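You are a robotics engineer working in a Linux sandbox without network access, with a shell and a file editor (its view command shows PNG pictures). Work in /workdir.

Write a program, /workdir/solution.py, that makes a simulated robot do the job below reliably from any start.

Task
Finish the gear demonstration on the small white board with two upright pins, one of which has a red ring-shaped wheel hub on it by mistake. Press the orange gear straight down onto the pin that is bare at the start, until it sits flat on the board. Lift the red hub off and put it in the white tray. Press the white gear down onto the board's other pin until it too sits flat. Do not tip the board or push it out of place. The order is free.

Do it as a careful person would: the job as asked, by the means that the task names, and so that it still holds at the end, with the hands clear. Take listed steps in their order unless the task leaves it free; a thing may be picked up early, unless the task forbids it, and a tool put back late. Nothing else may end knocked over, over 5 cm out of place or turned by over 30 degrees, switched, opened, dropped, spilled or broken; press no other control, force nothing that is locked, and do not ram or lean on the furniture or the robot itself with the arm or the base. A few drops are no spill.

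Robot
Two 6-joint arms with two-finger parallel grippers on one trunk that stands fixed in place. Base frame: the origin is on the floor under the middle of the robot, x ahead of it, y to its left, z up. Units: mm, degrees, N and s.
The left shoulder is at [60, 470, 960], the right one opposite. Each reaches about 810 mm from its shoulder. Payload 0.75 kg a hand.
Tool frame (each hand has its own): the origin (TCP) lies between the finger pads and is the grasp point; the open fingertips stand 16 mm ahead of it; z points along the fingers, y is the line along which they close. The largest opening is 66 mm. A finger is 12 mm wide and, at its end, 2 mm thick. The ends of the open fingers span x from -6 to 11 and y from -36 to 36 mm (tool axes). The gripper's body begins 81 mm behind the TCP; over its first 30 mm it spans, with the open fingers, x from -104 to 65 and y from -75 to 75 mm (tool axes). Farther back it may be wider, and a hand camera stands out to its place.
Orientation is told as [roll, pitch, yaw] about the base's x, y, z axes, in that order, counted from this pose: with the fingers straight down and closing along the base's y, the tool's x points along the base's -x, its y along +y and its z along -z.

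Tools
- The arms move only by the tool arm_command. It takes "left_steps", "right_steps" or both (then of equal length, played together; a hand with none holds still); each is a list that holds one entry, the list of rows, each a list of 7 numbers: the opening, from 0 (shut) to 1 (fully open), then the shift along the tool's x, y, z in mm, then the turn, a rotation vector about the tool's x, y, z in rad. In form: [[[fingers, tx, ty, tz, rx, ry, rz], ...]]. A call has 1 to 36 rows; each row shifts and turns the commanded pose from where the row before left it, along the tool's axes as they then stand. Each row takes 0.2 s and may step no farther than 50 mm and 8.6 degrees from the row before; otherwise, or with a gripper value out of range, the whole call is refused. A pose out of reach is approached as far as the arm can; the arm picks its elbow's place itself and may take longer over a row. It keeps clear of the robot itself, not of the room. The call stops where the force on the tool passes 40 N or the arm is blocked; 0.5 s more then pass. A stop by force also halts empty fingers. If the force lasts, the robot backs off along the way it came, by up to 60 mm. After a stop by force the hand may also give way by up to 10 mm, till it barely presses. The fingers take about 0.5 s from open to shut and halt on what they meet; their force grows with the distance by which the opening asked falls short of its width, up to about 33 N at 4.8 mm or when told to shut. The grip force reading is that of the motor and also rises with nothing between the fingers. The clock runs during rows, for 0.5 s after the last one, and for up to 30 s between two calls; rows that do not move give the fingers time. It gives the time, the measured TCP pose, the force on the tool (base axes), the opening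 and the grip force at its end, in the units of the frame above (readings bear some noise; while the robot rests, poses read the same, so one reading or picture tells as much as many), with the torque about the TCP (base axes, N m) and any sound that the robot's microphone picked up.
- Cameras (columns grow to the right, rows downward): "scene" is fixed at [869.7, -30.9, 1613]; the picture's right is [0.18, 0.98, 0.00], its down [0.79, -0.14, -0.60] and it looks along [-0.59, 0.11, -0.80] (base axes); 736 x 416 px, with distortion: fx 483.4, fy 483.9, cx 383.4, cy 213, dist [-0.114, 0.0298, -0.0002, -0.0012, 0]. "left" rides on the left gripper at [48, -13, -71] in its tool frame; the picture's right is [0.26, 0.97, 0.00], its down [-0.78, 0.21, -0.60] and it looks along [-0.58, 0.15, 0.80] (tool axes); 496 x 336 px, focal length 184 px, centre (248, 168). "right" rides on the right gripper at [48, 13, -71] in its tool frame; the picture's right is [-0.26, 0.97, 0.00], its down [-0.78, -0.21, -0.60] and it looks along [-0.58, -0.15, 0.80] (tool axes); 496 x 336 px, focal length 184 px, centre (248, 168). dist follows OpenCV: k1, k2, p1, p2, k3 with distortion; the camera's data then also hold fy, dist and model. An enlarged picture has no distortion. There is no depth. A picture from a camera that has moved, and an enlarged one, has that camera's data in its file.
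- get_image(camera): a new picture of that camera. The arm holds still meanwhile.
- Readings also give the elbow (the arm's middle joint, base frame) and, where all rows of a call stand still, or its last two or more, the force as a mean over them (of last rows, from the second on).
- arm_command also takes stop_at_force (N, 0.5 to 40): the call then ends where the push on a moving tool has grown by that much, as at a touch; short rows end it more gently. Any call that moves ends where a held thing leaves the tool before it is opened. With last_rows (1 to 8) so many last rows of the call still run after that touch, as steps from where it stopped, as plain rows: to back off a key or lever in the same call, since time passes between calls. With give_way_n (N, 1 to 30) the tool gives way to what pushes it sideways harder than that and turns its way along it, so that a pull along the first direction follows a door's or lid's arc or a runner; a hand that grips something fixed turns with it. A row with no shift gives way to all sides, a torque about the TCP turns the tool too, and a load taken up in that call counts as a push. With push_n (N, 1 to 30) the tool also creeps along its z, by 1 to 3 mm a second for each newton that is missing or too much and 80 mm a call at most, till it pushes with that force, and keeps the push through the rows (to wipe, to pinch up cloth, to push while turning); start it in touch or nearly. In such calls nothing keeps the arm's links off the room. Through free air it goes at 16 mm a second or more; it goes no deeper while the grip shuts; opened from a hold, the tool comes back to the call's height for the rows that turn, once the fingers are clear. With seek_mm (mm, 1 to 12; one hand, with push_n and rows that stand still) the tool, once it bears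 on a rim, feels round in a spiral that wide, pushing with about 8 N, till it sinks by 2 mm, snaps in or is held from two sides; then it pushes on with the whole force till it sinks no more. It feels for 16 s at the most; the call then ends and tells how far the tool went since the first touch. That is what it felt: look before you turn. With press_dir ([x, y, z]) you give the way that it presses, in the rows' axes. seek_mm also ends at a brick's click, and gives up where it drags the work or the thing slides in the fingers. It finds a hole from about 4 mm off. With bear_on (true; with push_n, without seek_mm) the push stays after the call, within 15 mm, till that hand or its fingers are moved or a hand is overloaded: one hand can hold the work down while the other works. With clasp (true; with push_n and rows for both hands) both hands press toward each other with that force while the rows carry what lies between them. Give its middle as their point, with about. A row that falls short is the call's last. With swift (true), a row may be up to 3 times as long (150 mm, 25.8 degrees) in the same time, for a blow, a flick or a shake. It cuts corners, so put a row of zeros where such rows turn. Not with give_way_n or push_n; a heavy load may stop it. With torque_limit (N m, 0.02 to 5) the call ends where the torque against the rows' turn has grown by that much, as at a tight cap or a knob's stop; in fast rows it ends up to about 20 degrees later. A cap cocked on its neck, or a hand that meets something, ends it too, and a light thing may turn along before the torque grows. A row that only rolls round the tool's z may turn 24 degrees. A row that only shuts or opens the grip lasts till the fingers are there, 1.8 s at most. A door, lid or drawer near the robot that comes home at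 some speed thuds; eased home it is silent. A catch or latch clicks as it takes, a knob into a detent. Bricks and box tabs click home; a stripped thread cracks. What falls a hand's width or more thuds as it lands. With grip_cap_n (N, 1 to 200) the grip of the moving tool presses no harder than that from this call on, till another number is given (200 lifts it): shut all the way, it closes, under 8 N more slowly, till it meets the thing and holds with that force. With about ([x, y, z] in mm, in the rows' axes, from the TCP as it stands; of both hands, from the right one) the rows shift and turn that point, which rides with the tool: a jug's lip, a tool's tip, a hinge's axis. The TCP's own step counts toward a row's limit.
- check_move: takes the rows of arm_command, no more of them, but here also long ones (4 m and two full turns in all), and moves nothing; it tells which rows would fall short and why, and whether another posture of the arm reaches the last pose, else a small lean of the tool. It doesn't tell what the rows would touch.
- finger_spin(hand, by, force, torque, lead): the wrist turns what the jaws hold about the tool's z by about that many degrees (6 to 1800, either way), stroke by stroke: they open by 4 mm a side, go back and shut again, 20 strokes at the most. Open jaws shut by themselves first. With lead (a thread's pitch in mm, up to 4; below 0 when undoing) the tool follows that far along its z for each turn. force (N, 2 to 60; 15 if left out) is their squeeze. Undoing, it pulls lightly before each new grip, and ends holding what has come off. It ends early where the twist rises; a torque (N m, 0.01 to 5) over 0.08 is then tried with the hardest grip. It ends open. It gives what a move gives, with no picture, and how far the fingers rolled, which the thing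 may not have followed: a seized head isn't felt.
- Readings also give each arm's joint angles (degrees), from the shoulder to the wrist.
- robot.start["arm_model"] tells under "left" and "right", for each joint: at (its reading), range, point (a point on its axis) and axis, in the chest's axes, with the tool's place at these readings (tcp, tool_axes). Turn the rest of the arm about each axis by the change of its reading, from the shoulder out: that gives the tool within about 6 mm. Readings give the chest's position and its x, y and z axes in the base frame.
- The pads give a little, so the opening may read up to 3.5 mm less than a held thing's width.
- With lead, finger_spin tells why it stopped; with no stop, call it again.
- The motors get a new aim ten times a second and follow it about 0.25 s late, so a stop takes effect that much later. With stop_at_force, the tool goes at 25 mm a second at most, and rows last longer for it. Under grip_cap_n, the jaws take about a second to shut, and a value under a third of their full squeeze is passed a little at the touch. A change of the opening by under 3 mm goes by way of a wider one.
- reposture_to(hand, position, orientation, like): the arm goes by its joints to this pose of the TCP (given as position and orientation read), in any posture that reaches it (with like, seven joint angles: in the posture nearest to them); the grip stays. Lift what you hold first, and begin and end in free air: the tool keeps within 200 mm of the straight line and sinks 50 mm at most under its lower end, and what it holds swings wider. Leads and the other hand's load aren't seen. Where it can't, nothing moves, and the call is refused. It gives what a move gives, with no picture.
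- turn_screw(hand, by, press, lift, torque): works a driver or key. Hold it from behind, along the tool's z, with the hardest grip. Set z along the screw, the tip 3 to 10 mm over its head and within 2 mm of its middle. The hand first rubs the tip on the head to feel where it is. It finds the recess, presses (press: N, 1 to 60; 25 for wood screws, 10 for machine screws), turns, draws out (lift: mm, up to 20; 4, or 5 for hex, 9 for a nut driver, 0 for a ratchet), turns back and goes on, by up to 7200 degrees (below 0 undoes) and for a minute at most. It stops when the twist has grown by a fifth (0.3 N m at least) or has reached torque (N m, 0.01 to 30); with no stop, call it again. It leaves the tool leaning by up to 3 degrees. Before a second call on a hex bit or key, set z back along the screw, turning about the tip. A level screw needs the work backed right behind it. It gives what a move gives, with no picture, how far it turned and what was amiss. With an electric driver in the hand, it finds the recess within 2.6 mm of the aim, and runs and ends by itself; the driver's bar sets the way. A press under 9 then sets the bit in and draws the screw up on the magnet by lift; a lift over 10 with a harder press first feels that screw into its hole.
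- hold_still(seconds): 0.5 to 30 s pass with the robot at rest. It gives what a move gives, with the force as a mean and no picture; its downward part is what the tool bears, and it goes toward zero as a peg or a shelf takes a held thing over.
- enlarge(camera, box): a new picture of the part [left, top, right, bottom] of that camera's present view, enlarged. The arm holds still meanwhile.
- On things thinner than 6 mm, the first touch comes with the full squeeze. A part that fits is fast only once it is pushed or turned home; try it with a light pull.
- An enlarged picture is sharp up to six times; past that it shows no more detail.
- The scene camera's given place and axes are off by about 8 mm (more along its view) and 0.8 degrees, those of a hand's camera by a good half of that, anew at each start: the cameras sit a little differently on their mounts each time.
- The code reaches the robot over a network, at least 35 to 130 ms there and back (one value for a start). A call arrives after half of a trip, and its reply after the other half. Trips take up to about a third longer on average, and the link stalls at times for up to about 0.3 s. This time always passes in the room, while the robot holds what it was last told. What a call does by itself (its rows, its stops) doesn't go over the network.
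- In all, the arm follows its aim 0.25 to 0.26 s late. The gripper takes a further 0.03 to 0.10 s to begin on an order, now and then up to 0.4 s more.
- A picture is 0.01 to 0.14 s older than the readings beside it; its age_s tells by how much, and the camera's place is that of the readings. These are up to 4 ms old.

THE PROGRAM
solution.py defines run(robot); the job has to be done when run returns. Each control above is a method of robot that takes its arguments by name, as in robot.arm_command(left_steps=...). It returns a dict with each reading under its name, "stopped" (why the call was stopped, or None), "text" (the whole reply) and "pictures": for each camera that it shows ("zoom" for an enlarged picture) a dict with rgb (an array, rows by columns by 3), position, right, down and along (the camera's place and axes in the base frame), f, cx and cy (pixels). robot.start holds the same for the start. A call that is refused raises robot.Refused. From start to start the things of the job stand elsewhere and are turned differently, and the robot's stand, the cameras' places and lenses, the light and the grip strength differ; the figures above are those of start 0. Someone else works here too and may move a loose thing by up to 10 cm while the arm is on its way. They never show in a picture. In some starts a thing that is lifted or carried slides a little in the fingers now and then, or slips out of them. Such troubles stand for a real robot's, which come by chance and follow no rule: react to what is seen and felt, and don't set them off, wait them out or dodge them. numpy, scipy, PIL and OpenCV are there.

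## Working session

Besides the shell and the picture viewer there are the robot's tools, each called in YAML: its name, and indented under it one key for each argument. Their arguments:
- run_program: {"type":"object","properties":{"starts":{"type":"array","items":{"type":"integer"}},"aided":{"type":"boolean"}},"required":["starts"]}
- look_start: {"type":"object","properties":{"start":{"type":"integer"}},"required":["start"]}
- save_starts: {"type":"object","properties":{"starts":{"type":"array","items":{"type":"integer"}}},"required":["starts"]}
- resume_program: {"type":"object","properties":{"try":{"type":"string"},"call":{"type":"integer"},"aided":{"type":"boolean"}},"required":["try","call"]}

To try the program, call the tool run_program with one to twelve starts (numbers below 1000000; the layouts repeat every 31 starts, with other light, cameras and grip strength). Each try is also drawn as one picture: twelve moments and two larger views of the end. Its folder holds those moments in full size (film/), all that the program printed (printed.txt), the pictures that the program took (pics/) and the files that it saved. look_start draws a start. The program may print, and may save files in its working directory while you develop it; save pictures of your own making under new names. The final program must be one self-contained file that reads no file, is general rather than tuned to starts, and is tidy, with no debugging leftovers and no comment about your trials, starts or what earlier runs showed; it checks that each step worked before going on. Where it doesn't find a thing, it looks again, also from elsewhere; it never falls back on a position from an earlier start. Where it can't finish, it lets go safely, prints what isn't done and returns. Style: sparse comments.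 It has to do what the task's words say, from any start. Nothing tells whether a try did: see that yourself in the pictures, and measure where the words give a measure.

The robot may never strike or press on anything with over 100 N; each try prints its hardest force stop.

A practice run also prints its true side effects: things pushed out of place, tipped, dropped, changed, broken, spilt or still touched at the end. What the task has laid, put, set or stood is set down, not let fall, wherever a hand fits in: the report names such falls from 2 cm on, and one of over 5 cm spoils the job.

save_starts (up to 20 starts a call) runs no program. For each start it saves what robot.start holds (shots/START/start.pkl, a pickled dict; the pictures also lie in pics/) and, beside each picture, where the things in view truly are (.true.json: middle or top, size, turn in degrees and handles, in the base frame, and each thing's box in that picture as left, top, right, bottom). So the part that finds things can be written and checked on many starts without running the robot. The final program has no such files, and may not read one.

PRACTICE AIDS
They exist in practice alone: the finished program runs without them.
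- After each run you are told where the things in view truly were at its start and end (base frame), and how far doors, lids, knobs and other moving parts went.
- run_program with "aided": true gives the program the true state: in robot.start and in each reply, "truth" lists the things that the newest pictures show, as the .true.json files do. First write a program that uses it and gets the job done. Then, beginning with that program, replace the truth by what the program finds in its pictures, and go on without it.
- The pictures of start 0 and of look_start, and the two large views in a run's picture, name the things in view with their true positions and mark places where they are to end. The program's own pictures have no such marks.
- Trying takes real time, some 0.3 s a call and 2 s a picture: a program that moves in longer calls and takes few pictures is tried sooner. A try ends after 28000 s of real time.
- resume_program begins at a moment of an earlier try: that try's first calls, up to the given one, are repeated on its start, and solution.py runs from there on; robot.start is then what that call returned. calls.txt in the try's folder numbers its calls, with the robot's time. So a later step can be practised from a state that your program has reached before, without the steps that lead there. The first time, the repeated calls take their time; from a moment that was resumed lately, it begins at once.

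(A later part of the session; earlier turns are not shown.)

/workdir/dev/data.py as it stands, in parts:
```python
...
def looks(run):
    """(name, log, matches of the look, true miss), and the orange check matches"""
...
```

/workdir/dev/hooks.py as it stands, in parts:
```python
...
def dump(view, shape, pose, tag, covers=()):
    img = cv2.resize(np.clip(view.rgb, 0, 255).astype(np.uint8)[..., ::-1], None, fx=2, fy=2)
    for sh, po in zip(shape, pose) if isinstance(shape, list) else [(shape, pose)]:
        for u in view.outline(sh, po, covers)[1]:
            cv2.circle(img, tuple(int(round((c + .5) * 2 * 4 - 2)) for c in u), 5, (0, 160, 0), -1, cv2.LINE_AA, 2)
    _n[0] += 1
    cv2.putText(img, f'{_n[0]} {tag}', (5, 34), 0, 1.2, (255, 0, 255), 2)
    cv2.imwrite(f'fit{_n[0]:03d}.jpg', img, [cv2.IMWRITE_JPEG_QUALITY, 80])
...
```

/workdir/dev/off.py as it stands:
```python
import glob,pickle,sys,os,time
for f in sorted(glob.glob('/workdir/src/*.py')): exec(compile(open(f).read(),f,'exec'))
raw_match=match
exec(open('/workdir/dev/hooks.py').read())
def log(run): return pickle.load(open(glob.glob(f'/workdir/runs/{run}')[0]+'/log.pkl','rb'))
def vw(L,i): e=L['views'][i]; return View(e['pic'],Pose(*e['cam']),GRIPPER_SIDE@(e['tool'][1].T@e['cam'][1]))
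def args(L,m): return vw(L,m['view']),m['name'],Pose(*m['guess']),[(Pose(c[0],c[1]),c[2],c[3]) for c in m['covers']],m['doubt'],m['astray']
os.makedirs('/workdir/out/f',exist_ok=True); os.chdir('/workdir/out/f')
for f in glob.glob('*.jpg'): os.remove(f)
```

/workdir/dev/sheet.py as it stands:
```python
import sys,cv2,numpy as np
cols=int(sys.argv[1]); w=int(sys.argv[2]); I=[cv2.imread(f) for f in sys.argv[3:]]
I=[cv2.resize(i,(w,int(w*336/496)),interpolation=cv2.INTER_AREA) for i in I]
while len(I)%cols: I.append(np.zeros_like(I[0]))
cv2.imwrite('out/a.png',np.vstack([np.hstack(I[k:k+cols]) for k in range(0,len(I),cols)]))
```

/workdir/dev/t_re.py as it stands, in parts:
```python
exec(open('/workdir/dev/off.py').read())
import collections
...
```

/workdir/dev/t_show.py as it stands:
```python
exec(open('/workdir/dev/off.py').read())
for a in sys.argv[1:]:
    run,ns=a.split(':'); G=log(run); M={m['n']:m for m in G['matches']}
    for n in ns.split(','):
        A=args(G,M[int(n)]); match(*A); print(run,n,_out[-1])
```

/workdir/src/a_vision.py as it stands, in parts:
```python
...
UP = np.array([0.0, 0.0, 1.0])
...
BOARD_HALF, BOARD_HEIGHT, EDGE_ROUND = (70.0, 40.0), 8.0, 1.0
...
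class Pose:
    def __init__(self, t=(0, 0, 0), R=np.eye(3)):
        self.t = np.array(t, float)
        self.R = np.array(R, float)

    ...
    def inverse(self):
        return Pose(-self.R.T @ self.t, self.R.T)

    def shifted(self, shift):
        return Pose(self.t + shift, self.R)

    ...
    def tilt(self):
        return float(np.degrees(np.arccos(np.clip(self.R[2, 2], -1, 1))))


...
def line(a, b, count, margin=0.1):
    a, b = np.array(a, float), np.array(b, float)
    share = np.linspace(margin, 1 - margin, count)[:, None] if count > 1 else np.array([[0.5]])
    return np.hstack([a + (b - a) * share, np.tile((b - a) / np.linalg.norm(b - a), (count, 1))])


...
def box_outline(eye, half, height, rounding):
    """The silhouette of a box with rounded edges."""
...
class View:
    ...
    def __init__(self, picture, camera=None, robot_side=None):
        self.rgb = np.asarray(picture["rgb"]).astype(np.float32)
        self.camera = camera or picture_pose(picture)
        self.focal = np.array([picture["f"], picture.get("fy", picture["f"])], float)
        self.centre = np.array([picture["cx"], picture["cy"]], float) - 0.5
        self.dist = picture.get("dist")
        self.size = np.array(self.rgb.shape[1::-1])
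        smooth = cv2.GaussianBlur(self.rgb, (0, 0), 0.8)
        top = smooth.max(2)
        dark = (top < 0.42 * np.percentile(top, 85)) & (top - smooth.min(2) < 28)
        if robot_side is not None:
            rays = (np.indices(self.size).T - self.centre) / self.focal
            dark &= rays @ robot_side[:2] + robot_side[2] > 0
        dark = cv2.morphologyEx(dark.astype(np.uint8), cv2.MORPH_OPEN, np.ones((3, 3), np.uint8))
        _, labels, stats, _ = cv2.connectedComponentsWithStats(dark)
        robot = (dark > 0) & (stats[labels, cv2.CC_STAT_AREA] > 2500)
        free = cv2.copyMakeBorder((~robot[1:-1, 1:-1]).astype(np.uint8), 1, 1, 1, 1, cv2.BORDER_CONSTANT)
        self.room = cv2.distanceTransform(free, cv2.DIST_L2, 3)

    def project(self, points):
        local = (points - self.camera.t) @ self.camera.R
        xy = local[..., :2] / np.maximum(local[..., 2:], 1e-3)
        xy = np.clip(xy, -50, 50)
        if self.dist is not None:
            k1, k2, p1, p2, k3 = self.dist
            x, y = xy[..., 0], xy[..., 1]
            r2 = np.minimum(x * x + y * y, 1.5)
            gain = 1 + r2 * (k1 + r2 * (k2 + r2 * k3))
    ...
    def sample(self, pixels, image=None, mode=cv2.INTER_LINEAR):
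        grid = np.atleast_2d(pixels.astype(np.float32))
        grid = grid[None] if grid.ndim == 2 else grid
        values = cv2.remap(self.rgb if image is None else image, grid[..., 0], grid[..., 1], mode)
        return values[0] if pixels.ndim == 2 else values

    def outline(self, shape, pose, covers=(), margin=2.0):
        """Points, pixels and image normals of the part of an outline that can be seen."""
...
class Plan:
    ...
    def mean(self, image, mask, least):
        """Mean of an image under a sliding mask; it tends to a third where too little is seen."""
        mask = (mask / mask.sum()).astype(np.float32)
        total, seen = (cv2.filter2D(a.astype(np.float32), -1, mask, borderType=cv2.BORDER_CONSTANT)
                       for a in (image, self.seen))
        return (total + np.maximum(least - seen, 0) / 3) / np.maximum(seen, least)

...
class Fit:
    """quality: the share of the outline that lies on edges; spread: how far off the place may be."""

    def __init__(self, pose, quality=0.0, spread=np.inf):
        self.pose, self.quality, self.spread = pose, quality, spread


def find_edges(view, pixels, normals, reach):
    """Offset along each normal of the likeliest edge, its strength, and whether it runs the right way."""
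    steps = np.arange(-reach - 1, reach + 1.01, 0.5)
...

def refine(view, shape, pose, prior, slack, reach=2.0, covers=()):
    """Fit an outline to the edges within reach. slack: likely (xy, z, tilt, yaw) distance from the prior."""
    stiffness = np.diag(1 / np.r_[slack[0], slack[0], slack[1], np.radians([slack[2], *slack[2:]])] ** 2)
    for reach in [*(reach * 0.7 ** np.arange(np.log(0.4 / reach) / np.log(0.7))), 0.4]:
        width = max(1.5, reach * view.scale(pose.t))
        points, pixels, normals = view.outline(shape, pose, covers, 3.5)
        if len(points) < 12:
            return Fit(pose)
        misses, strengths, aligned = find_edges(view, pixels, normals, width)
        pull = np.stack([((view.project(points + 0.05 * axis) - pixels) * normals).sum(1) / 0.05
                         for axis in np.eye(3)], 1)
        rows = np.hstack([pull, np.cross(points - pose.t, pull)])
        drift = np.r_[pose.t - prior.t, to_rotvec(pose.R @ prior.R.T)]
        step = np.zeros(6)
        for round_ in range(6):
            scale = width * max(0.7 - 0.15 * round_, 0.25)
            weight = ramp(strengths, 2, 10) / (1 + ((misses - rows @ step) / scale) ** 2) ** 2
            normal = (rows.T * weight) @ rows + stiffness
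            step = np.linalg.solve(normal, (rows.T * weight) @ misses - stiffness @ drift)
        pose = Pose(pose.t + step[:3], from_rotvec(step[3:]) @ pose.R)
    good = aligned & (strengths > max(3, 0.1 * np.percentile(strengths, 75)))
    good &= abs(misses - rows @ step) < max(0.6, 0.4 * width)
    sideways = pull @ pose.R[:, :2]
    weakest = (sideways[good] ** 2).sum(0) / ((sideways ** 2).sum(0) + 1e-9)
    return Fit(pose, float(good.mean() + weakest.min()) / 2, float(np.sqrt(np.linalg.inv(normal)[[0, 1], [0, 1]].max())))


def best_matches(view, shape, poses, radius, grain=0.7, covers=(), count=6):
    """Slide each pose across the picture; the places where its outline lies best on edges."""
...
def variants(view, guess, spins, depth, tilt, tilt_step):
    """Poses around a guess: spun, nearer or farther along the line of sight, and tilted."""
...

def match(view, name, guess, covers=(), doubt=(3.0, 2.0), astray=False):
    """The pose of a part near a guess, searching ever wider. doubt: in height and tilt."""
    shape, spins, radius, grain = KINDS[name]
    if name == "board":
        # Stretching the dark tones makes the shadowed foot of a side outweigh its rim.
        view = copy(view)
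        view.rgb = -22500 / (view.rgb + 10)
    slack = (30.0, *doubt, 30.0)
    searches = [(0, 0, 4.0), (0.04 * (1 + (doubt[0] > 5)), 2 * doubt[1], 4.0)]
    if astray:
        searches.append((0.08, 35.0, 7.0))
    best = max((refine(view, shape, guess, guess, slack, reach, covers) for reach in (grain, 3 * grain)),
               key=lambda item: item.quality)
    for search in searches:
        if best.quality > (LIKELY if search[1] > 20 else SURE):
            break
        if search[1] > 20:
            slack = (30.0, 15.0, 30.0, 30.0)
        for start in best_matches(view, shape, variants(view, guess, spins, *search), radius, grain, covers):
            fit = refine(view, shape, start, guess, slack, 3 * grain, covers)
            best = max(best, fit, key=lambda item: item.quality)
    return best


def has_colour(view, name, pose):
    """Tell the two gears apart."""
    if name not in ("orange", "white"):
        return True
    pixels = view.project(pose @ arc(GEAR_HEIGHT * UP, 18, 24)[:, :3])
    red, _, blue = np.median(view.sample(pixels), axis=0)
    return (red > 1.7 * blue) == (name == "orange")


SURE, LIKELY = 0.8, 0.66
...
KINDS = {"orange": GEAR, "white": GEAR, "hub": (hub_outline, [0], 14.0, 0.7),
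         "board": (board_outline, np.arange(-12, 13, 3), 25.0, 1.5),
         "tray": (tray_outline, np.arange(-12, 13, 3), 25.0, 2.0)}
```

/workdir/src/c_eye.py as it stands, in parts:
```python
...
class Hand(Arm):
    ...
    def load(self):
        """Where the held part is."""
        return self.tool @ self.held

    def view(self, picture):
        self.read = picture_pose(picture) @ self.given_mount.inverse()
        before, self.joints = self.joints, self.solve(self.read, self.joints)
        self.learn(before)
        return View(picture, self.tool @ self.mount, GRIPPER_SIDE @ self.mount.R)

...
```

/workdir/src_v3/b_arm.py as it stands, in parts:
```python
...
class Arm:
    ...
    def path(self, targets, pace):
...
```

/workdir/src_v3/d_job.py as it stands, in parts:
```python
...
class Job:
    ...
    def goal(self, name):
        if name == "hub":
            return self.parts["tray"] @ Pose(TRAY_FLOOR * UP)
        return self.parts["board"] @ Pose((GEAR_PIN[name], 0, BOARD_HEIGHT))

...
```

View /workdir/out/a.png

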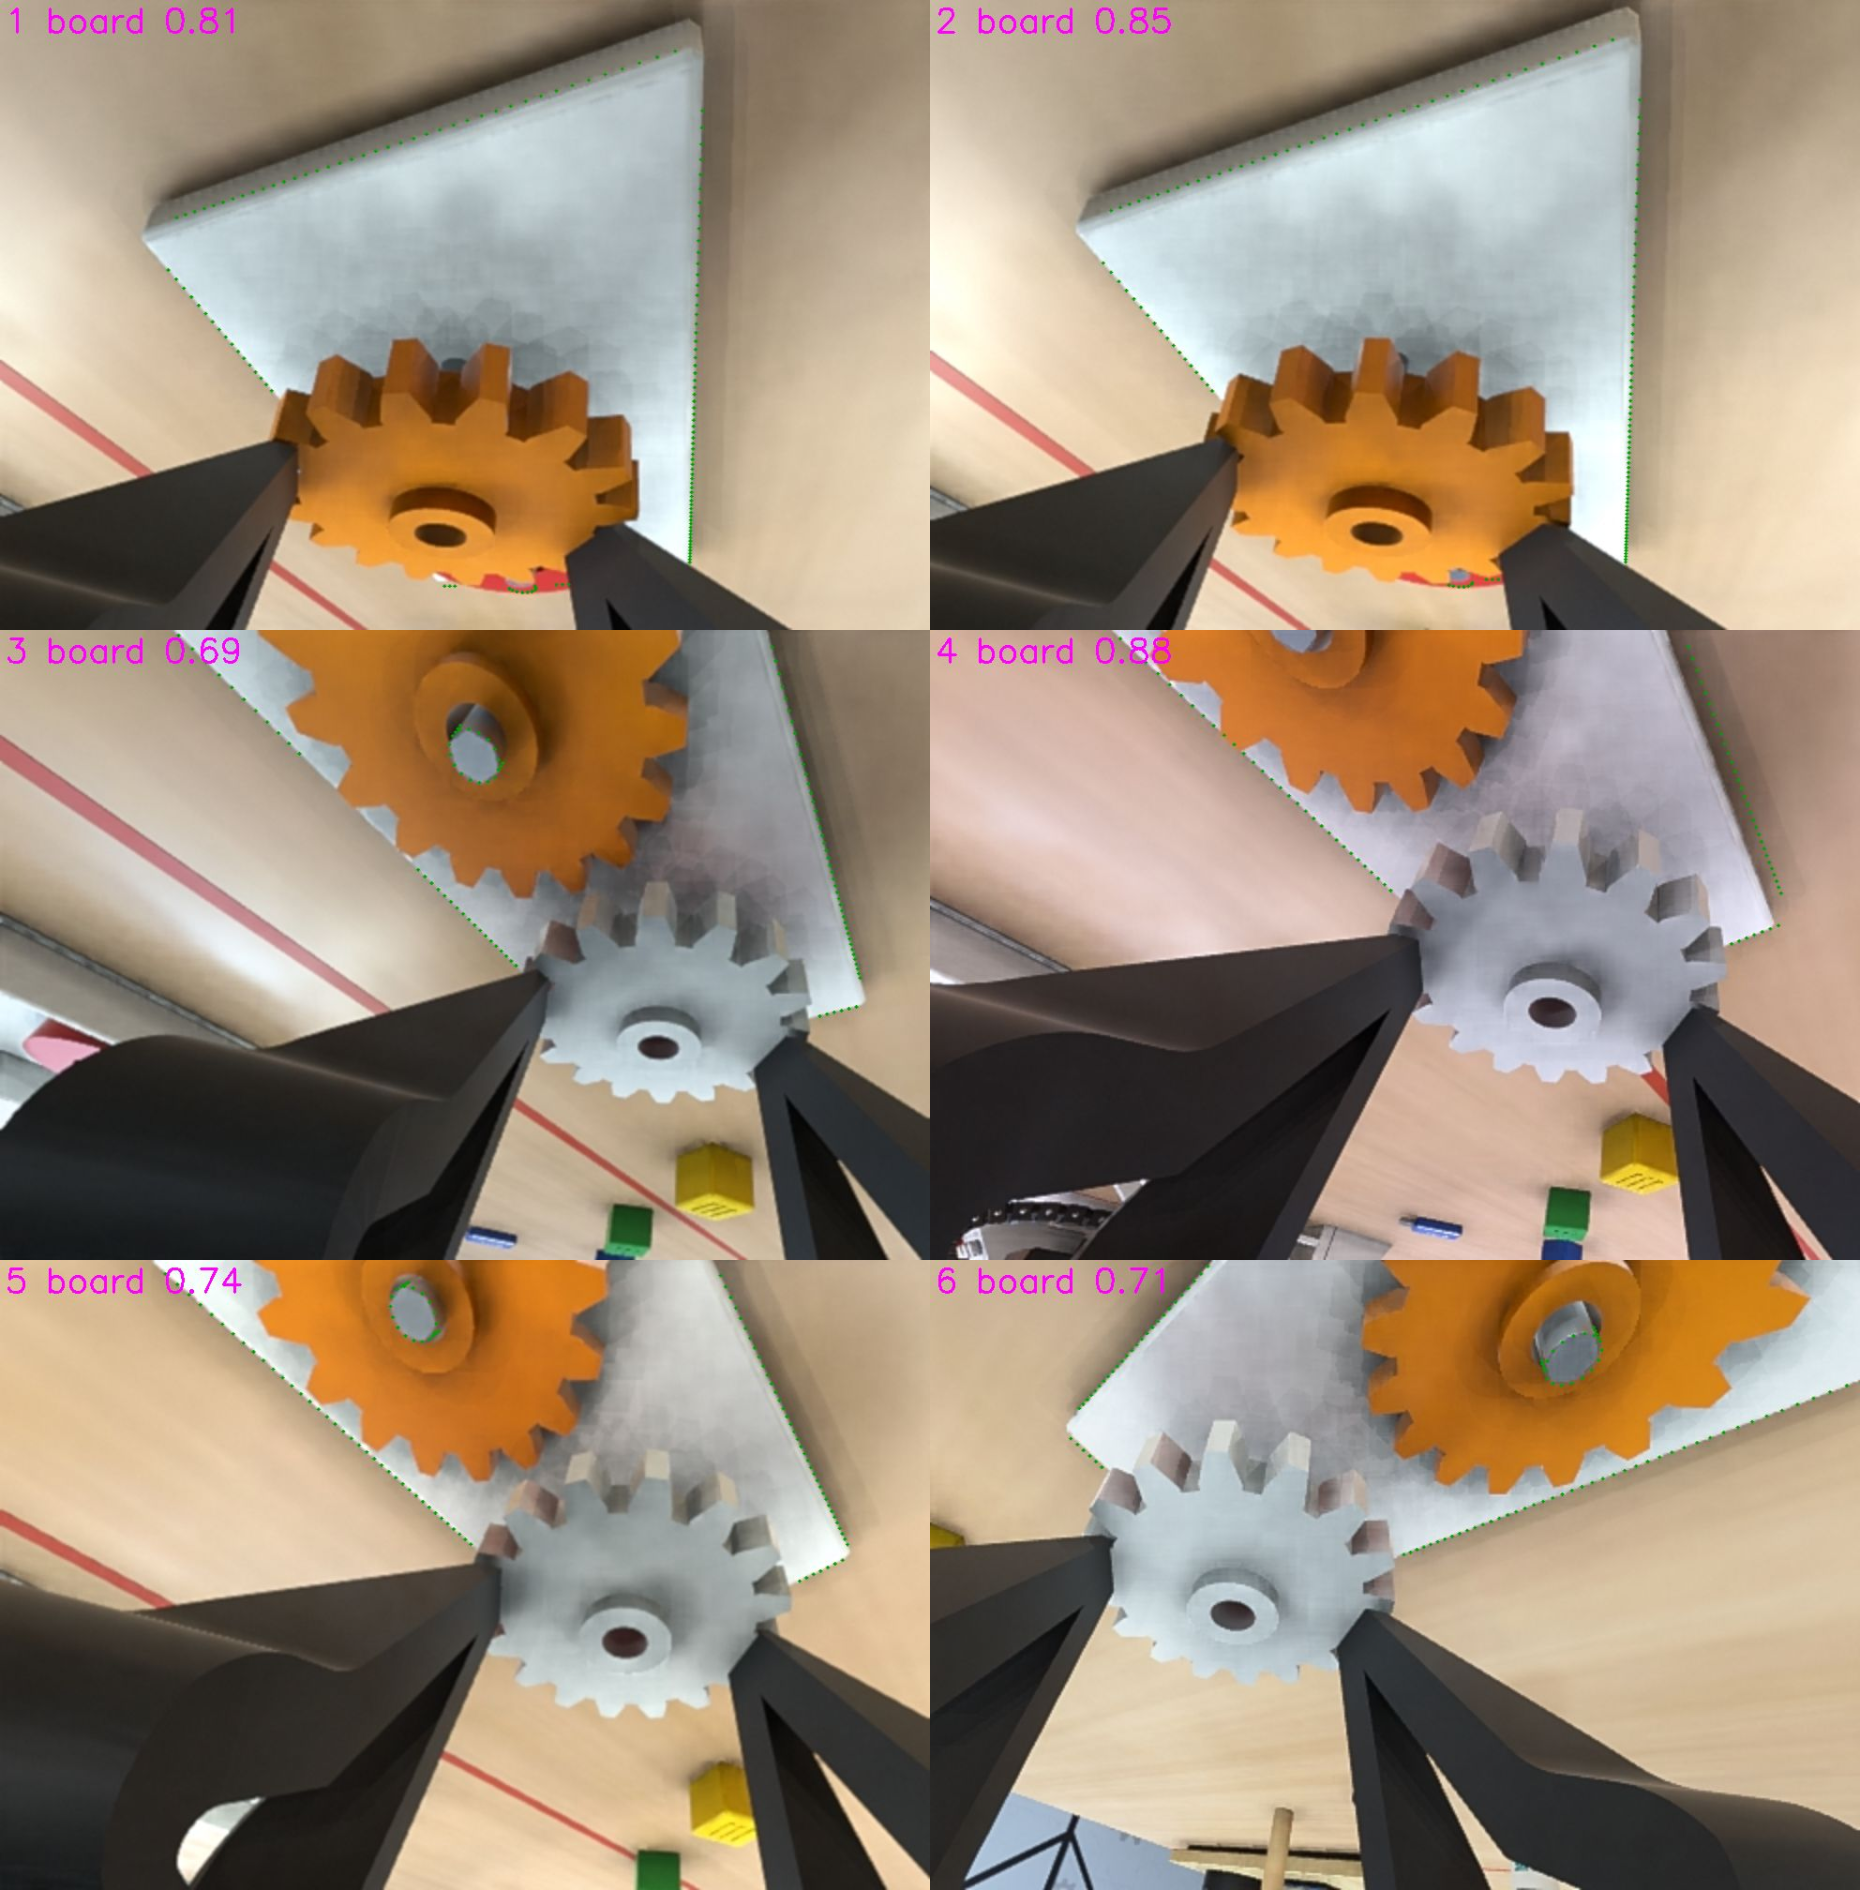

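```bash
cd /workdir && cat > dev/mk_bench.py <<'EOF'
exec(open('/workdir/dev/data.py').read())
B=[]
for run in [os.path.basename(r) for p in sys.argv[1:] for r in sorted(glob.glob('/workdir/runs/'+p))]:
    G,out,chk=looks(run)
    for name,ms,t,px in out:
        m=ms[-1]
        if m['name']!='board': continue
        a=args(G,m); held=raw_match(*args(G,ms[0])).pose
        f=raw_match(*a); goal=f.pose@Pose((px,0,8))
        ref=f.pose.shifted(goal.R@((goal.inverse()@held).t-t))
        g=refine(a[0],board_outline,ref,ref,(0.7,0.7,1.5,2),1.0,a[3])
        B.append(dict(run=run,n=m['n'],name=name,view=G['views'][m['view']],held=(held.t,held.R),ref=(g.pose.t,g.pose.R),t=t,px=px,covers=m['covers'],spread=f.spread))
pickle.dump(B,open('/workdir/out/bench.pkl','wb')); print(len(B))
EOF
python dev/mk_bench.py '016*' '017*' '018*'
cat > dev/t_profile.py <<'EOF'
exec(open('/workdir/dev/data.py').read())
B=pickle.load(open('/workdir/out/bench.pkl','rb'))
seen=set()
steps=np.arange(-12,13,2.)
for b in B:
    if (b['run'],b['name']) in seen or b['name']!='orange': continue
    seen.add((b['run'],b['name']))
    v=vw(dict(views=[b['view']]),0); cov=[(Pose(c[0],c[1]),c[2],c[3]) for c in b['covers']]; ref=Pose(*b['ref'])
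    pts,px,nm=v.outline(lambda e:box_outline(e,BOARD_HALF,8,1),ref,cov,12)
    loc=ref.inverse()@pts; sign=np.sign(((px-v.project(ref.t+8*UP))*nm).sum(1)); nm=nm*sign[:,None]
    for tag,sel in (('foot',(loc[:,2]<4)&(loc[:,0]<-68)),('top+',(loc[:,2]>4)&(loc[:,1]>38)),('top-',(loc[:,2]>4)&(loc[:,1]<-38))):
        if sel.sum()<5: continue
        p=np.median(v.sample(px[sel][:,None]+steps[None,:,None]*nm[sel][:,None]),0)
        print(b['run'][4:].ljust(9),tag,' '.join(f'{x:3.0f}' for x in p[:,1]),' | ',' '.join(f'{x:3.0f}' for x in 100*np.log(p[:,0]/p[:,2])))
EOF
python dev/t_profile.py
```

```text
153
start1    foot 207 199 184 161 121 111  86  61  68  77  89 100 107  |   -7  -5  -4  -1   7  12  21  40  38  38  36  36  37
start1    top+ 215 216 218 220 209 219 159 121 130 132 134 138 142  |   -7  -7  -7  -6  -5  -3   9  32  32  32  32  32  33
start1    top- 209 211 213 214 215 223 189 140 147 153 157 159 161  |   -6  -7  -7  -7  -8  -7   5  29  31  30  29  29  29
start12   foot 210 209 205 208 189 167 114  67  70  70 111 117 119  |    1   1   1   2   1   3  18  50  51  56  45  48  47
start12   top+ 209 209 210 208 198 182 145 114 113 115 118 121 126  |    2   1   2   2   3   7  16  33  34  35  36  35  35
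start12   top- 212 215 218 220 229 241 194 157 162 168 172 177 177  |    4   3   9   5   9   4  16  43  45  44  44  44  44
start13   foot 160 163 151 135 104  93  72  50  54  60  68  76  79  |    1   3   5   6  15  20  32  53  54  51  49  48  50
start13   top+ 159 159 161 161 152 160 115  71  72  75  76  78  82  |    1   1   1   1   3   5  18  44  45  45  46  46  45
start13   top- 156 160 161 163 165 175 147  98 101 104 112 113 119  |    3   3   1   0   0   1  14  43  45  44  44  44  44
start17   foot 192 182 165 148 137  87  69  72  77  83  88  94 101  |    2   3   4  10  20  34  45  43  43  43  43  43  42
start17   top- 196 197 197 198 198 204 179 151 153 156 159 161 164  |   -0  -1  -0  -0  -1  -0  12  31  33  32  33  33  32
start22   foot 203 202 191 168 132 119  92  63  69  76  88 100 106  |    1   3   4   7  17  24  31  47  45  43  42  41  42
start22   top+ 226 230 232 232 233 224 173 133 136 142 145 146 149  |    2   0   0   0   1   2  17  38  39  39  40  40  40
start22   top- 212 215 216 219 226 232 172 122 127 132 136 144 146  |    0  -0   0   0  -1   0  13  42  44  44  45  43  44
start30   foot 230 203 183 175 166 158 116  79  90 102 115 127 138  |    4   9  15  15  15  16  27  45  44  44  43  41  40
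start30   top+ 255 255 255 255 255 255 212 171 176 178 182 185 189  |   -0  -0   0   0   0   1  15  37  40  40  40  40  41
start30   top- 255 255 255 255 255 255 220 192 198 207 211 215 218  |   -0  -0  -0  -0  -0   1  17  35  36  37  37  37  37
start35   foot 144 125 105 101  94  86  66  48  56  63  72  82  92  |   14  22  32  32  31  34  45  58  55  52  51  49  48
start35   top+ 229 230 231 231 224 219 159 118 123 130 134 136 137  |    7   6   6   7   8  10  25  50  53  53  52  52  52
start35   top- 207 207 208 210 210 216 179 155 157 161 163 164 165  |    6   6   6   6   6   6  21  42  44  43  43  44  43
start100  foot 199 190 174 147 137 131  94  60  65  73  81  89  95  |    6   6   9  16  20  21  31  56  54  52  52  51  50
start100  top+ 235 237 239 241 233 221 168 130 131 132 133 136 138  |    2   2   2   3   5   7  19  42  45  46  46  45  46
start100  top- 216 216 217 217 218 222 191 151 157 160 162 166 168  |    2   2   3   2   2   3  14  33  38  37  37  38  37
start101  foot 204 201 199 185 162 127  88  59  64  75  82  88  97  |   -8  -8  -5  -4  -2   7  22  39  38  37  37  36  35
start101  top+ 233 236 239 240 231 217 154 116 123 133 137 140 144  |   -6  -7  -6  -5  -5  -4   8  28  31  31  32  31  32
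start101  top- 207 210 213 213 212 222 186 143 147 149 152 156 159  |   -8  -8  -7  -7  -7  -7   6  29  30  31  30  29  29
start102  foot 238 239 237 232 235 220 186 150  77  83  92 103 109  |   -8  -8  -8  -8  -5  -6   0  13  36  37  37  37  37
start102  top+ 230 231 231 231 225 203 157 118 117 118 120 124 127  |   -8  -8  -8  -8  -6  -5   7  28  31  31  31  32  31
start102  top- 235 238 243 245 249 254 210 164 170 174 182 186 190  |   -6  -7  -8  -4  -6  -3   9  28  30  30  30  30  30
start103  foot 246 235 213 178 170 162 125  87  98 110 124 136 147  |    7   8  11  23  25  26  35  52  49  47  47  45  43
start103  top+ 249 249 249 246 242 241 188 148 152 152 152 155 160  |    3   3   4   4   6   9  21  44  45  44  43  43  43
start103  top- 255 255 255 255 255 255 212 167 174 184 187 189 193  |    2   2   1   0   0   1  18  44  46  45  44  45  44
start104  foot 138 123 110 105  99  93  69  48  55  63  73  83  90  |   -3   5  11  10  10  10  21  40  37  38  34  34  33
start104  top+ 236 237 237 239 230 217 165 127 132 137 138 142 144  |   -9  -8  -8  -8  -7  -4   6  27  30  31  29  29  30
start104  top- 203 207 211 211 212 218 187 155 161 165 168 170 172  |  -10 -10 -10 -10 -10  -9   5  27  29  28  28  28  28
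start107  foot 189 188 184 188 171 137  93  65  68  72  80  93  96  |  -10 -11 -11 -10 -10  -6  11  34  34  34  34  34  34
start107  top+ 186 190 192 195 184 171 128  97  98  99  98 105 104  |  -10 -10 -10 -10  -8  -5   7  27  30  29  30  30  31
start107  top- 182 188 190 192 191 204 161 120 123 128 133 135 141  |   -7  -9 -10 -10 -10  -9   6  30  32  28  32  31  31
start108  foot 185 164 137 121 115 110  83  55  66  77  91 103 112  |    2   5  15  23  23  23  32  49  43  42  40  39  38
start108  top+ 245 248 249 250 248 233 178 148 153 154 159 164 167  |   -2  -2  -2  -2  -1   2  13  33  36  36  34  34  35
start108  top- 229 230 231 231 230 240 200 161 166 175 178 183 186  |   -3  -4  -3  -3  -3  -2  11  36  37  37  37  37  37
start109  foot 176 162 143 120 109 102  74  50  58  68  71  79  85  |    7   7  10  20  27  28  37  57  50  51  53  49  51
start109  top- 193 194 196 197 199 203 172 144 147 151 154 156 158  |    4   4   4   4   4   4  16  37  38  38  37  37  37
```

```bash
cd /workdir && python - <<'EOF'
s=open('dev/bench.py').read()
s=s.replace("ns={}; exec(s,ns); raw_match=ns['match']","exec(s[s.index('def line('):],globals()); raw_match=match")
open('dev/bench.py','w').write(s)
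EOF
sed -i "/^report('inv')/d" dev/b1.py; time python dev/b1.py
```

```text
200,60 orange 222 rejected 0 gross 9 q 0.93 0.84 err [ 0.04 -0.02 -0.31] [0.55 0.43 0.81] t 0.3
200,60 white 213 rejected 7 gross 4 q 0.91 0.78 err [ 0.16  0.03 -0.05] [0.56 0.49 0.4 ] t 0.53
200,30 orange 222 rejected 0 gross 14 q 0.93 0.83 err [ 0.1  -0.03 -0.37] [0.53 0.42 0.76] t 0.27
200,30 white 213 rejected 14 gross 4 q 0.9 0.76 err [ 0.19  0.03 -0.09] [0.56 0.49 0.41] t 0.61
150,90 orange 222 rejected 0 gross 12 q 0.94 0.85 err [ 0.01 -0.04 -0.19] [0.52 0.44 0.79] t 0.29
150,90 white 213 rejected 12 gross 3 q 0.92 0.81 err [0.13 0.06 0.01] [0.58 0.51 0.39] t 0.55
real	5m7.842s
user	9m22.447s
sys	0m11.087s
```

```bash
cd /workdir && cat > dev/b1.py <<'EOF'
exec(open('/workdir/dev/bench.py').read())
old='view.rgb = -22500 / (view.rgb + 10)'
tone=(old,f'r, g, b = np.moveaxis(np.log(view.rgb + 10), 2, 0); view.rgb = np.dstack([200 * (r - b), 70 * g])')
patch(tone)
report('base',True)
EOF
time python dev/b1.py
```

```text
base orange 222 rejected 1 gross 10 q 0.93 0.83 err [ 0.04 -0.01 -0.3 ] [0.54 0.42 0.81] t 0.26
    016_start17 41 [ 0.91  0.06  2.18 -2.39  2.63]
    016_start30 6 [ 0.96  0.14 -1.99 -0.42 -0.08]
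    017_start35 6 [ 1.    0.13 -2.4  -0.68  0.63]
    017_start35 6 [ 1.    0.13 -2.42 -0.65  0.61]
    017_start35 14 [ 0.88  0.14 -2.12 -1.07 -0.53]
    018_start100 10 [  0.82   0.11   1.88   1.44 -12.24]
    018_start104 16 [ 0.94  0.13 -2.76 -1.08 -0.54]
    018_start104 24 [ 0.92  0.14 -3.64  0.24  0.42]
    018_start104 28 [ 0.88  0.14 -2.41  0.6  -0.08]
    018_start104 32 [ 0.89  0.14 -3.08 -1.02  0.36]
    018_start108 10 [ 0.82  1.55 -0.82 -0.88  2.99]
base white 213 rejected 7 gross 4 q 0.91 0.79 err [ 0.15  0.05 -0.04] [0.58 0.49 0.4 ] t 0.6
    016_start12 32 [ 1.   29.88  4.43 -4.23 -0.73]
    016_start13 35 [ 0.67  0.34  2.31 -1.35  0.92]
    016_start17 75 [ 1.    2.08  0.59 -0.51 -0.03]
    016_start22 63 [ 1.    2.78  1.36 -0.08 -0.07]
    016_start30 36 [ 0.73  0.14 -0.51  3.78 -0.65]
    016_start30 36 [ 0.77  0.14 -0.53  3.78 -0.65]
    016_start30 36 [ 0.75  0.14 -0.52  3.79 -0.64]
    018_start108 32 [ 1.   29.96  1.72  0.51 -0.84]
    018_start108 32 [ 1.   29.93  1.4   0.63 -1.05]
    018_start108 35 [ 1.   29.98  4.73  0.08 -0.56]
    018_start108 35 [ 1.    2.41  0.55 -0.73 -0.9 ]
real	1m46.382s
user	3m9.796s
sys	0m3.518s
```

```bash
cd /workdir && grep -n "robot_side\|GRIPPER_SIDE" src/*.py && cat > dev/b1.py <<'EOF'
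exec(open('/workdir/dev/bench.py').read())
old='view.rgb = -22500 / (view.rgb + 10)'
tone=(old,f'r, g, b = np.moveaxis(np.log(view.rgb + 10), 2, 0); view.rgb = np.dstack([200 * (r - b), 70 * g])')
sup=[('''    def __init__(self, pose, quality=0.0, spread=np.inf):
        self.pose, self.quality, self.spread = pose, quality, spread''','''    def __init__(self, pose, quality=0.0, spread=np.inf, support=0.0):
        self.pose, self.quality, self.spread, self.support = pose, quality, spread, support'''),
('[[0, 1], [0, 1]].max())))','[[0, 1], [0, 1]].max())), float((good * np.sqrt(strengths)).mean()))'),
('key=lambda item: item.quality','key=lambda item: item.quality * item.support')]
thr=('0.1 * np.percentile(strengths, 75)','0.3 * np.percentile(strengths, 75)')
patch(tone,*sup); report('support',True)
patch(tone,thr); report('thr')
patch(tone,thr,*sup); report('both',True)
EOF
time python dev/b1.py
```

```text
src/a_vision.py:193:    def __init__(self, picture, camera=None, robot_side=None):
src/a_vision.py:203:        if robot_side is not None:
src/a_vision.py:205:            dark &= rays @ robot_side[:2] + robot_side[2] > 0
src/c_eye.py:5:GRIPPER_SIDE = turn("y", -20) @ [-1, 0, 0]  # the camera sees its own gripper only on this side of itself
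src/c_eye.py:38:        return View(picture, self.tool @ self.mount, GRIPPER_SIDE @ self.mount.R)
support orange 222 rejected 1 gross 9 q 0.93 0.83 err [ 0.04 -0.01 -0.3 ] [0.53 0.42 0.81] t 0.25
    016_start17 41 [ 0.91  0.06  2.18 -2.39  2.63]
    016_start30 6 [ 0.96  0.14 -1.99 -0.42 -0.08]
    017_start35 6 [ 1.    0.13 -2.42 -0.65  0.61]
    017_start35 14 [ 0.88  0.14 -2.12 -1.07 -0.53]
    018_start100 10 [  0.82   0.11   1.88   1.44 -12.24]
    018_start104 16 [ 0.94  0.13 -2.76 -1.08 -0.54]
    018_start104 24 [ 0.92  0.14 -3.64  0.24  0.42]
    018_start104 28 [ 0.88  0.14 -2.41  0.6  -0.08]
    018_start104 32 [ 0.89  0.14 -3.08 -1.02  0.36]
    018_start108 10 [ 0.82  1.55 -0.82 -0.88  2.99]
support white 213 rejected 7 gross 4 q 0.91 0.79 err [ 0.15  0.04 -0.04] [0.57 0.5  0.4 ] t 0.5
    016_start12 32 [ 1.   29.88  4.43 -4.23 -0.73]
    016_start13 35 [ 0.67  0.34  2.31 -1.35  0.92]
    016_start17 75 [ 1.    2.08  0.59 -0.51 -0.03]
    016_start22 63 [ 1.    2.78  1.36 -0.08 -0.07]
    016_start30 36 [ 0.73  0.14 -0.51  3.78 -0.65]
    016_start30 36 [ 0.77  0.14 -0.53  3.78 -0.64]
    016_start30 36 [ 0.75  0.14 -0.52  3.79 -0.64]
    018_start108 32 [ 1.   29.96  1.72  0.51 -0.84]
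    018_start108 32 [ 1.   29.93  1.4   0.63 -1.05]
    018_start108 35 [ 1.   29.98  4.64  0.04 -0.55]
    018_start108 35 [ 1.    2.41  0.55 -0.73 -0.9 ]
thr orange 222 rejected 1 gross 6 q 0.93 0.83 err [ 0.08  0.   -0.24] [0.48 0.4  0.57] t 0.28
thr white 213 rejected 10 gross 3 q 0.91 0.79 err [ 0.15  0.05 -0.04] [0.57 0.5  0.39] t 0.52
both orange 222 rejected 1 gross 6 q 0.93 0.83 err [ 0.09  0.01 -0.24] [0.46 0.4  0.57] t 0.27
    016_start17 41 [ 0.9   0.06  2.18 -2.39  2.63]
    017_start35 6 [ 0.95  0.13 -2.42 -0.65  0.61]
    018_start104 16 [ 0.94  0.13 -2.76 -1.08 -0.54]
    018_start104 24 [ 0.9   0.14 -3.63  0.23  0.41]
    018_start104 28 [ 0.86  0.14 -2.41  0.6  -0.08]
    018_start104 32 [ 0.87  0.14 -3.08 -1.02  0.36]
    018_start108 10 [ 0.82  1.55 -0.82 -0.88  2.99]
both white 213 rejected 10 gross 3 q 0.91 0.79 err [ 0.16  0.04 -0.04] [0.57 0.51 0.39] t 0.6
    016_start12 32 [ 1.   29.88  4.43 -4.23 -0.73]
    016_start13 35 [ 0.58  0.34  2.31 -1.35  0.92]
    016_start17 75 [ 1.    2.08  0.59 -0.51 -0.03]
    016_start22 63 [ 1.    2.78  1.36 -0.08 -0.07]
    016_start22 63 [ 1.    2.84  0.4  -0.35 -0.15]
    016_start22 63 [ 1.    2.86  1.01 -0.82 -0.37]
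    016_start30 36 [ 0.73  0.14 -0.51  3.78 -0.65]
    016_start30 36 [ 0.77  0.14 -0.53  3.78 -0.64]
    016_start30 36 [ 0.75  0.14 -0.52  3.79 -0.64]
    018_start108 32 [ 1.   29.96  1.72  0.51 -0.84]
    018_start108 32 [ 1.   29.93  1.4   0.63 -1.05]
    018_start108 35 [ 1.   29.98  4.64  0.04 -0.55]
    018_start108 35 [ 1.    2.41  0.55 -0.73 -0.9 ]
real	4m50.070s
user	8m51.307s
sys	0m10.549s
```

```bash
cd /workdir && python - <<'EOF'
s=open('dev/b1.py').read()
s=s[:s.index("patch(tone,*sup)")]
s+='''
again=("""            best = max(best, fit, key=lambda item: item.quality * item.support)
    return best""","""            best = max(best, fit, key=lambda item: item.quality * item.support)
    return max(best, refine(view, shape, best.pose, guess, slack, 6 * grain, covers), key=lambda item: item.quality * item.support)""")
patch(tone,thr,*sup,again); report('again',True)
'''
open('dev/b1.py','w').write(s)
EOF
time python dev/b1.py; python dev/t_show.py 016_start17:41 016_start30:36 016_start13:35 018_start108:10 && python dev/sheet.py 2 800 out/f/*.jpg
```

```text
again orange 222 rejected 0 gross 1 q 0.93 0.83 err [ 0.13  0.02 -0.24] [0.41 0.4  0.52] t 0.38
    016_start17 41 [ 0.9   0.06  2.18 -2.39  2.63]
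again white 213 rejected 8 gross 3 q 0.92 0.79 err [ 0.17  0.03 -0.05] [0.57 0.51 0.39] t 0.69
    016_start12 32 [ 1.   29.88  4.43 -4.23 -0.73]
    016_start17 75 [ 1.    2.08  0.58 -0.51 -0.03]
    016_start22 63 [ 1.    2.79  1.36 -0.08 -0.07]
    016_start22 63 [ 1.    2.84  0.4  -0.35 -0.15]
    016_start22 63 [ 1.    2.86  1.01 -0.82 -0.37]
    016_start30 36 [ 0.73  0.14 -0.51  3.78 -0.65]
    016_start30 36 [ 0.77  0.14 -0.53  3.78 -0.64]
    016_start30 36 [ 0.75  0.14 -0.52  3.79 -0.64]
    018_start108 32 [ 1.   29.96  1.7   0.5  -0.82]
    018_start108 35 [ 1.   29.98  4.64  0.04 -0.55]
    018_start108 35 [ 1.    2.41  0.55 -0.73 -0.9 ]
016_start17 41    0.0   #1 board q 0.84 s 0.06 [428.54 115.25 904.9 ] yaw 1.0 tilt 1.34 d [1.2 1.8 4.9] 0.1s
016_start30 36    0.0   #2 board q 0.78 s 0.14 [563.77 168.7  900.16] yaw -1.5 tilt 0.13 d [-0.2  1.3  0.2] 2.2s
016_start13 35    0.0   #3 board q 0.87 s 0.34 [569.76 168.76 899.92] yaw -0.9 tilt 1.34 d [ 0.7  0.8 -0.1] 1.9s
018_start108 10    0.0   #4 board q 0.95 s 0.10 [531.8  166.49 900.01] yaw -0.1 tilt 0.13 d [0.3 0.1 0. ] 0.1s
real	2m8.636s
user	3m53.777s
sys	0m3.849s
```

View /workdir/out/a.png

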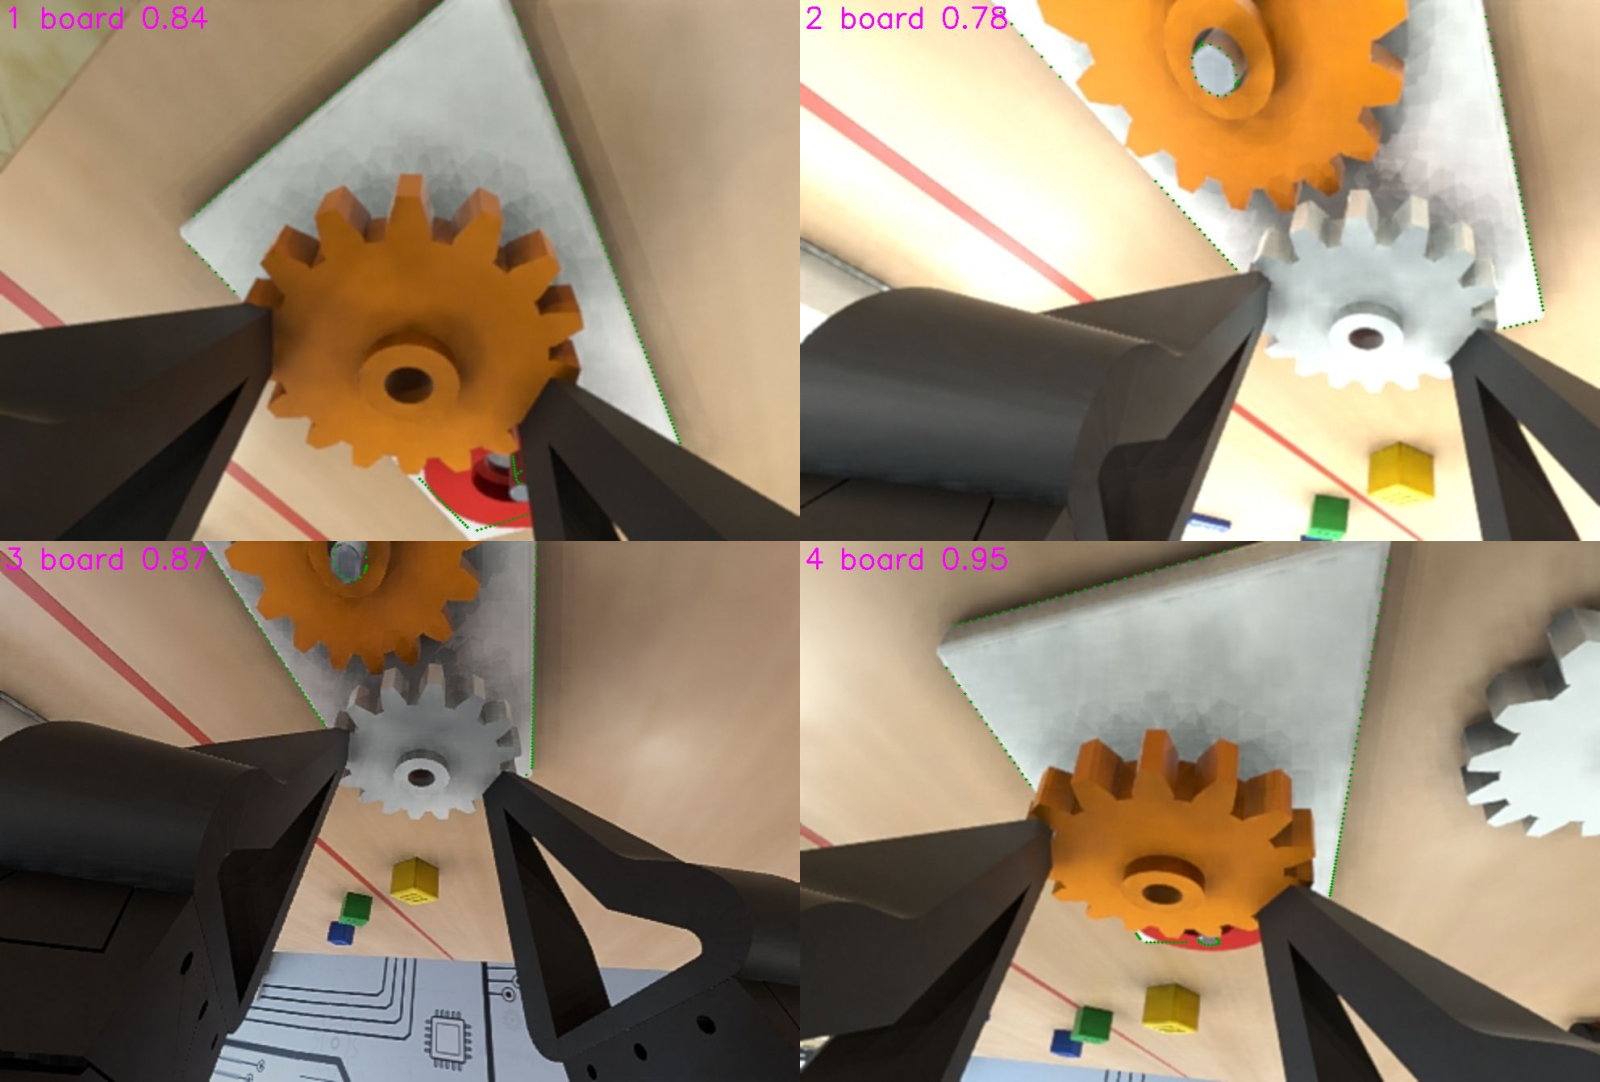

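```bash
cd /workdir && cat > dev/ed.py <<'EOF'
def sub(path, old, new):
    s=open(path).read()
    assert s.count(old)==1, (path, old, s.count(old))
    open(path,'w').write(s.replace(old,new))
A,B,C,D=['/workdir/src/'+n for n in ('a_vision.py','b_arm.py','c_eye.py','d_job.py')]
EOF
python - <<'EOF'
exec(open('/workdir/dev/ed.py').read())
sub(A,'''    """quality: the share of the outline that lies on edges; spread: how far off the place may be."""

    def __init__(self, pose, quality=0.0, spread=np.inf):
        self.pose, self.quality, self.spread = pose, quality, spread
''','''    """quality: the share of the outline that lies on edges; spread: how far off the place may be."""

    def __init__(self, pose, quality=0.0, spread=np.inf, contrast=0.0):
        self.pose, self.quality, self.spread, self.contrast = pose, quality, spread, contrast

    def __lt__(self, other):
        return self.quality * self.contrast < other.quality * other.contrast
''')
sub(A,'''def refine(view, shape, pose, prior, slack, reach=2.0, covers=()):''','''def refine(view, shape, pose, prior, slack, reach, covers=()):''')
sub(A,'''max(3, 0.1 * np.percentile(strengths, 75)))''','''max(3, view.faint * np.percentile(strengths, 75)))''')
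sub(A,'''    return Fit(pose, float(good.mean() + weakest.min()) / 2, float(np.sqrt(np.linalg.inv(normal)[[0, 1], [0, 1]].max())))''',
'''    spread = np.sqrt(np.diag(np.linalg.inv(normal))[:2].max())
    return Fit(pose, (good.mean() + weakest.min()) / 2, spread, (good * np.sqrt(strengths)).mean())''')
sub(A,'''        self.room = cv2.distanceTransform(free, cv2.DIST_L2, 3)
''','''        self.room = cv2.distanceTransform(free, cv2.DIST_L2, 3)
        self.faint = 0.1  # edges under this share of the strong ones don't count

    def by_warmth(self):
        """A copy in which white against wood makes a strong edge and a shadow a weak one."""
        view = copy(self)
        red, green, blue = np.moveaxis(np.log(self.rgb + 10), 2, 0)
        view.rgb, view.faint = np.dstack([200 * (red - blue), 70 * green]), 0.3
        return view
''')
s=open(A).read()
i,j=s.index('def match('),s.index('def has_colour')
s=s[:i]+'''def match(view, name, guess, covers=(), doubt=(30.0, 3.0, 2.0), astray=False):
    """The pose of a part near a guess, searching ever wider. doubt: in place, height and tilt."""
    shape, spins, radius, grain = KINDS[name]
    view = view.by_warmth() if name == "board" else view
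    slack = (*doubt, 30.0)
    best = max(refine(view, shape, guess, guess, slack, reach, covers) for reach in (grain, 3 * grain))
    searches = [(SURE, slack, (0, 0, 4.0)), (SURE, slack, (0.04 * (1 + (doubt[1] > 5)), 2 * doubt[2], 4.0))]
    if astray:
        searches.append((LIKELY, (30.0, 15.0, 30.0, 30.0), (0.08, 35.0, 7.0)))
    for enough, wider, spans in searches:
        if best.quality > enough:
            break
        slack = wider
        for start in best_matches(view, shape, variants(view, guess, spins, *spans), radius, grain, covers):
            best = max(best, refine(view, shape, start, guess, slack, 3 * grain, covers))
    return max(best, refine(view, shape, best.pose, guess, slack, 6 * grain, covers))


'''+s[j:]
open(A,'w').write(s)
sub('/workdir/dev/hooks.py','doubt=(3.0, 2.0)','doubt=(30.0, 3.0, 2.0)')
sub('/workdir/dev/off.py',"m['doubt'],m['astray']","(30.0,*m['doubt'])[-3:],m['astray']")
EOF
time python dev/t_re.py orange,white,hub,tray,board 018_start100 018_start104 018_start103 018_start108 016_start30 016_start17
```

```text
018_start100 1 board 0.70->0.47 [-0.02  0.02  0.13]
018_start100 12 orange 0.91->0.92 [ 0.82  3.14 -2.79]
018_start100 22 tray 0.74->0.74 [0. 0. 0.]
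018_start100 41 white 0.95->0.95 [ 3.6  -0.37  2.43]
018_start104 10 board 0.85->0.97 [-3.11 -0.28 -0.19]
018_start104 12 board 0.81->0.99 [-2.87 -0.27 -0.02]
018_start104 14 board 0.94->0.86 [-2.6  -0.33  1.36]
018_start104 16 board 0.85->0.99 [-3.02 -0.27 -0.09]
018_start104 17 board 0.58->0.48 [-0.01 -0.04  0.04]
018_start104 18 board 0.78->0.50 [ 0.04 -0.02  0.08]
018_start104 20 board 0.85->0.96 [-3.89 -0.82 -0.4 ]
018_start104 22 board 0.84->0.95 [-3.7  -0.91 -0.2 ]
018_start104 24 board 0.78->0.99 [-2.97 -0.44  0.13]
018_start104 26 board 0.79->0.85 [-2.91 -0.52  0.59]
018_start104 28 board 0.83->0.92 [-2.94 -0.31  0.49]
018_start104 30 board 0.82->0.91 [-2.95 -0.33  0.54]
018_start104 32 board 0.82->0.96 [-2.85 -0.3   0.51]
018_start104 34 board 0.79->0.68 [ 0.02 -0.03  0.04]
018_start104 35 orange 0.98->0.96 [ 0.39 -8.92  7.46]
018_start104 53 orange 0.95->0.95 [ 1.28 -2.92 -1.08]
018_start103 1 board 0.83->0.70 [0.01 0.01 0.01]
018_start103 37 board 0.83->0.89 [-0.94  3.48 -3.56]
018_start103 51 white 0.92->0.92 [ 4.43 -4.48  6.33]
018_start108 1 board 0.79->0.68 [-0.08  0.02  0.12]
018_start108 50 white 0.94->0.95 [-4.75  0.6  -1.75]
016_start30 9 orange 0.74->0.73 [-0.8   0.31  0.48]
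016_start30 33 board 0.94->0.75 [ 0.09  0.3  -0.09]
016_start30 43 white 0.73->0.72 [-0.61  0.32  0.58]
016_start30 47 white 0.84->0.86 [-2.36 -0.6   1.22]
016_start17 4 orange 0.57->0.59 [-0.37 -1.02  0.35]
016_start17 29 board 0.86->0.83 [-1.37  0.68  7.03]
016_start17 59 tray 0.70->0.68 [ 5.37  6.32 15.99]
016_start17 78 board 0.71->0.67 [-0.08  0.06  0.12]
board 100 [0.87 0.88] [0.72 0.68]
orange 113 [0.9 0.9] [0.81 0.8 ]
hub 65 [0.93 0.94] [0.81 0.81]
tray 12 [0.94 0.94] [0.72 0.71]
white 55 [0.94 0.93] [0.82 0.81]
real	2m57.964s
user	3m12.760s
sys	0m10.379s
```

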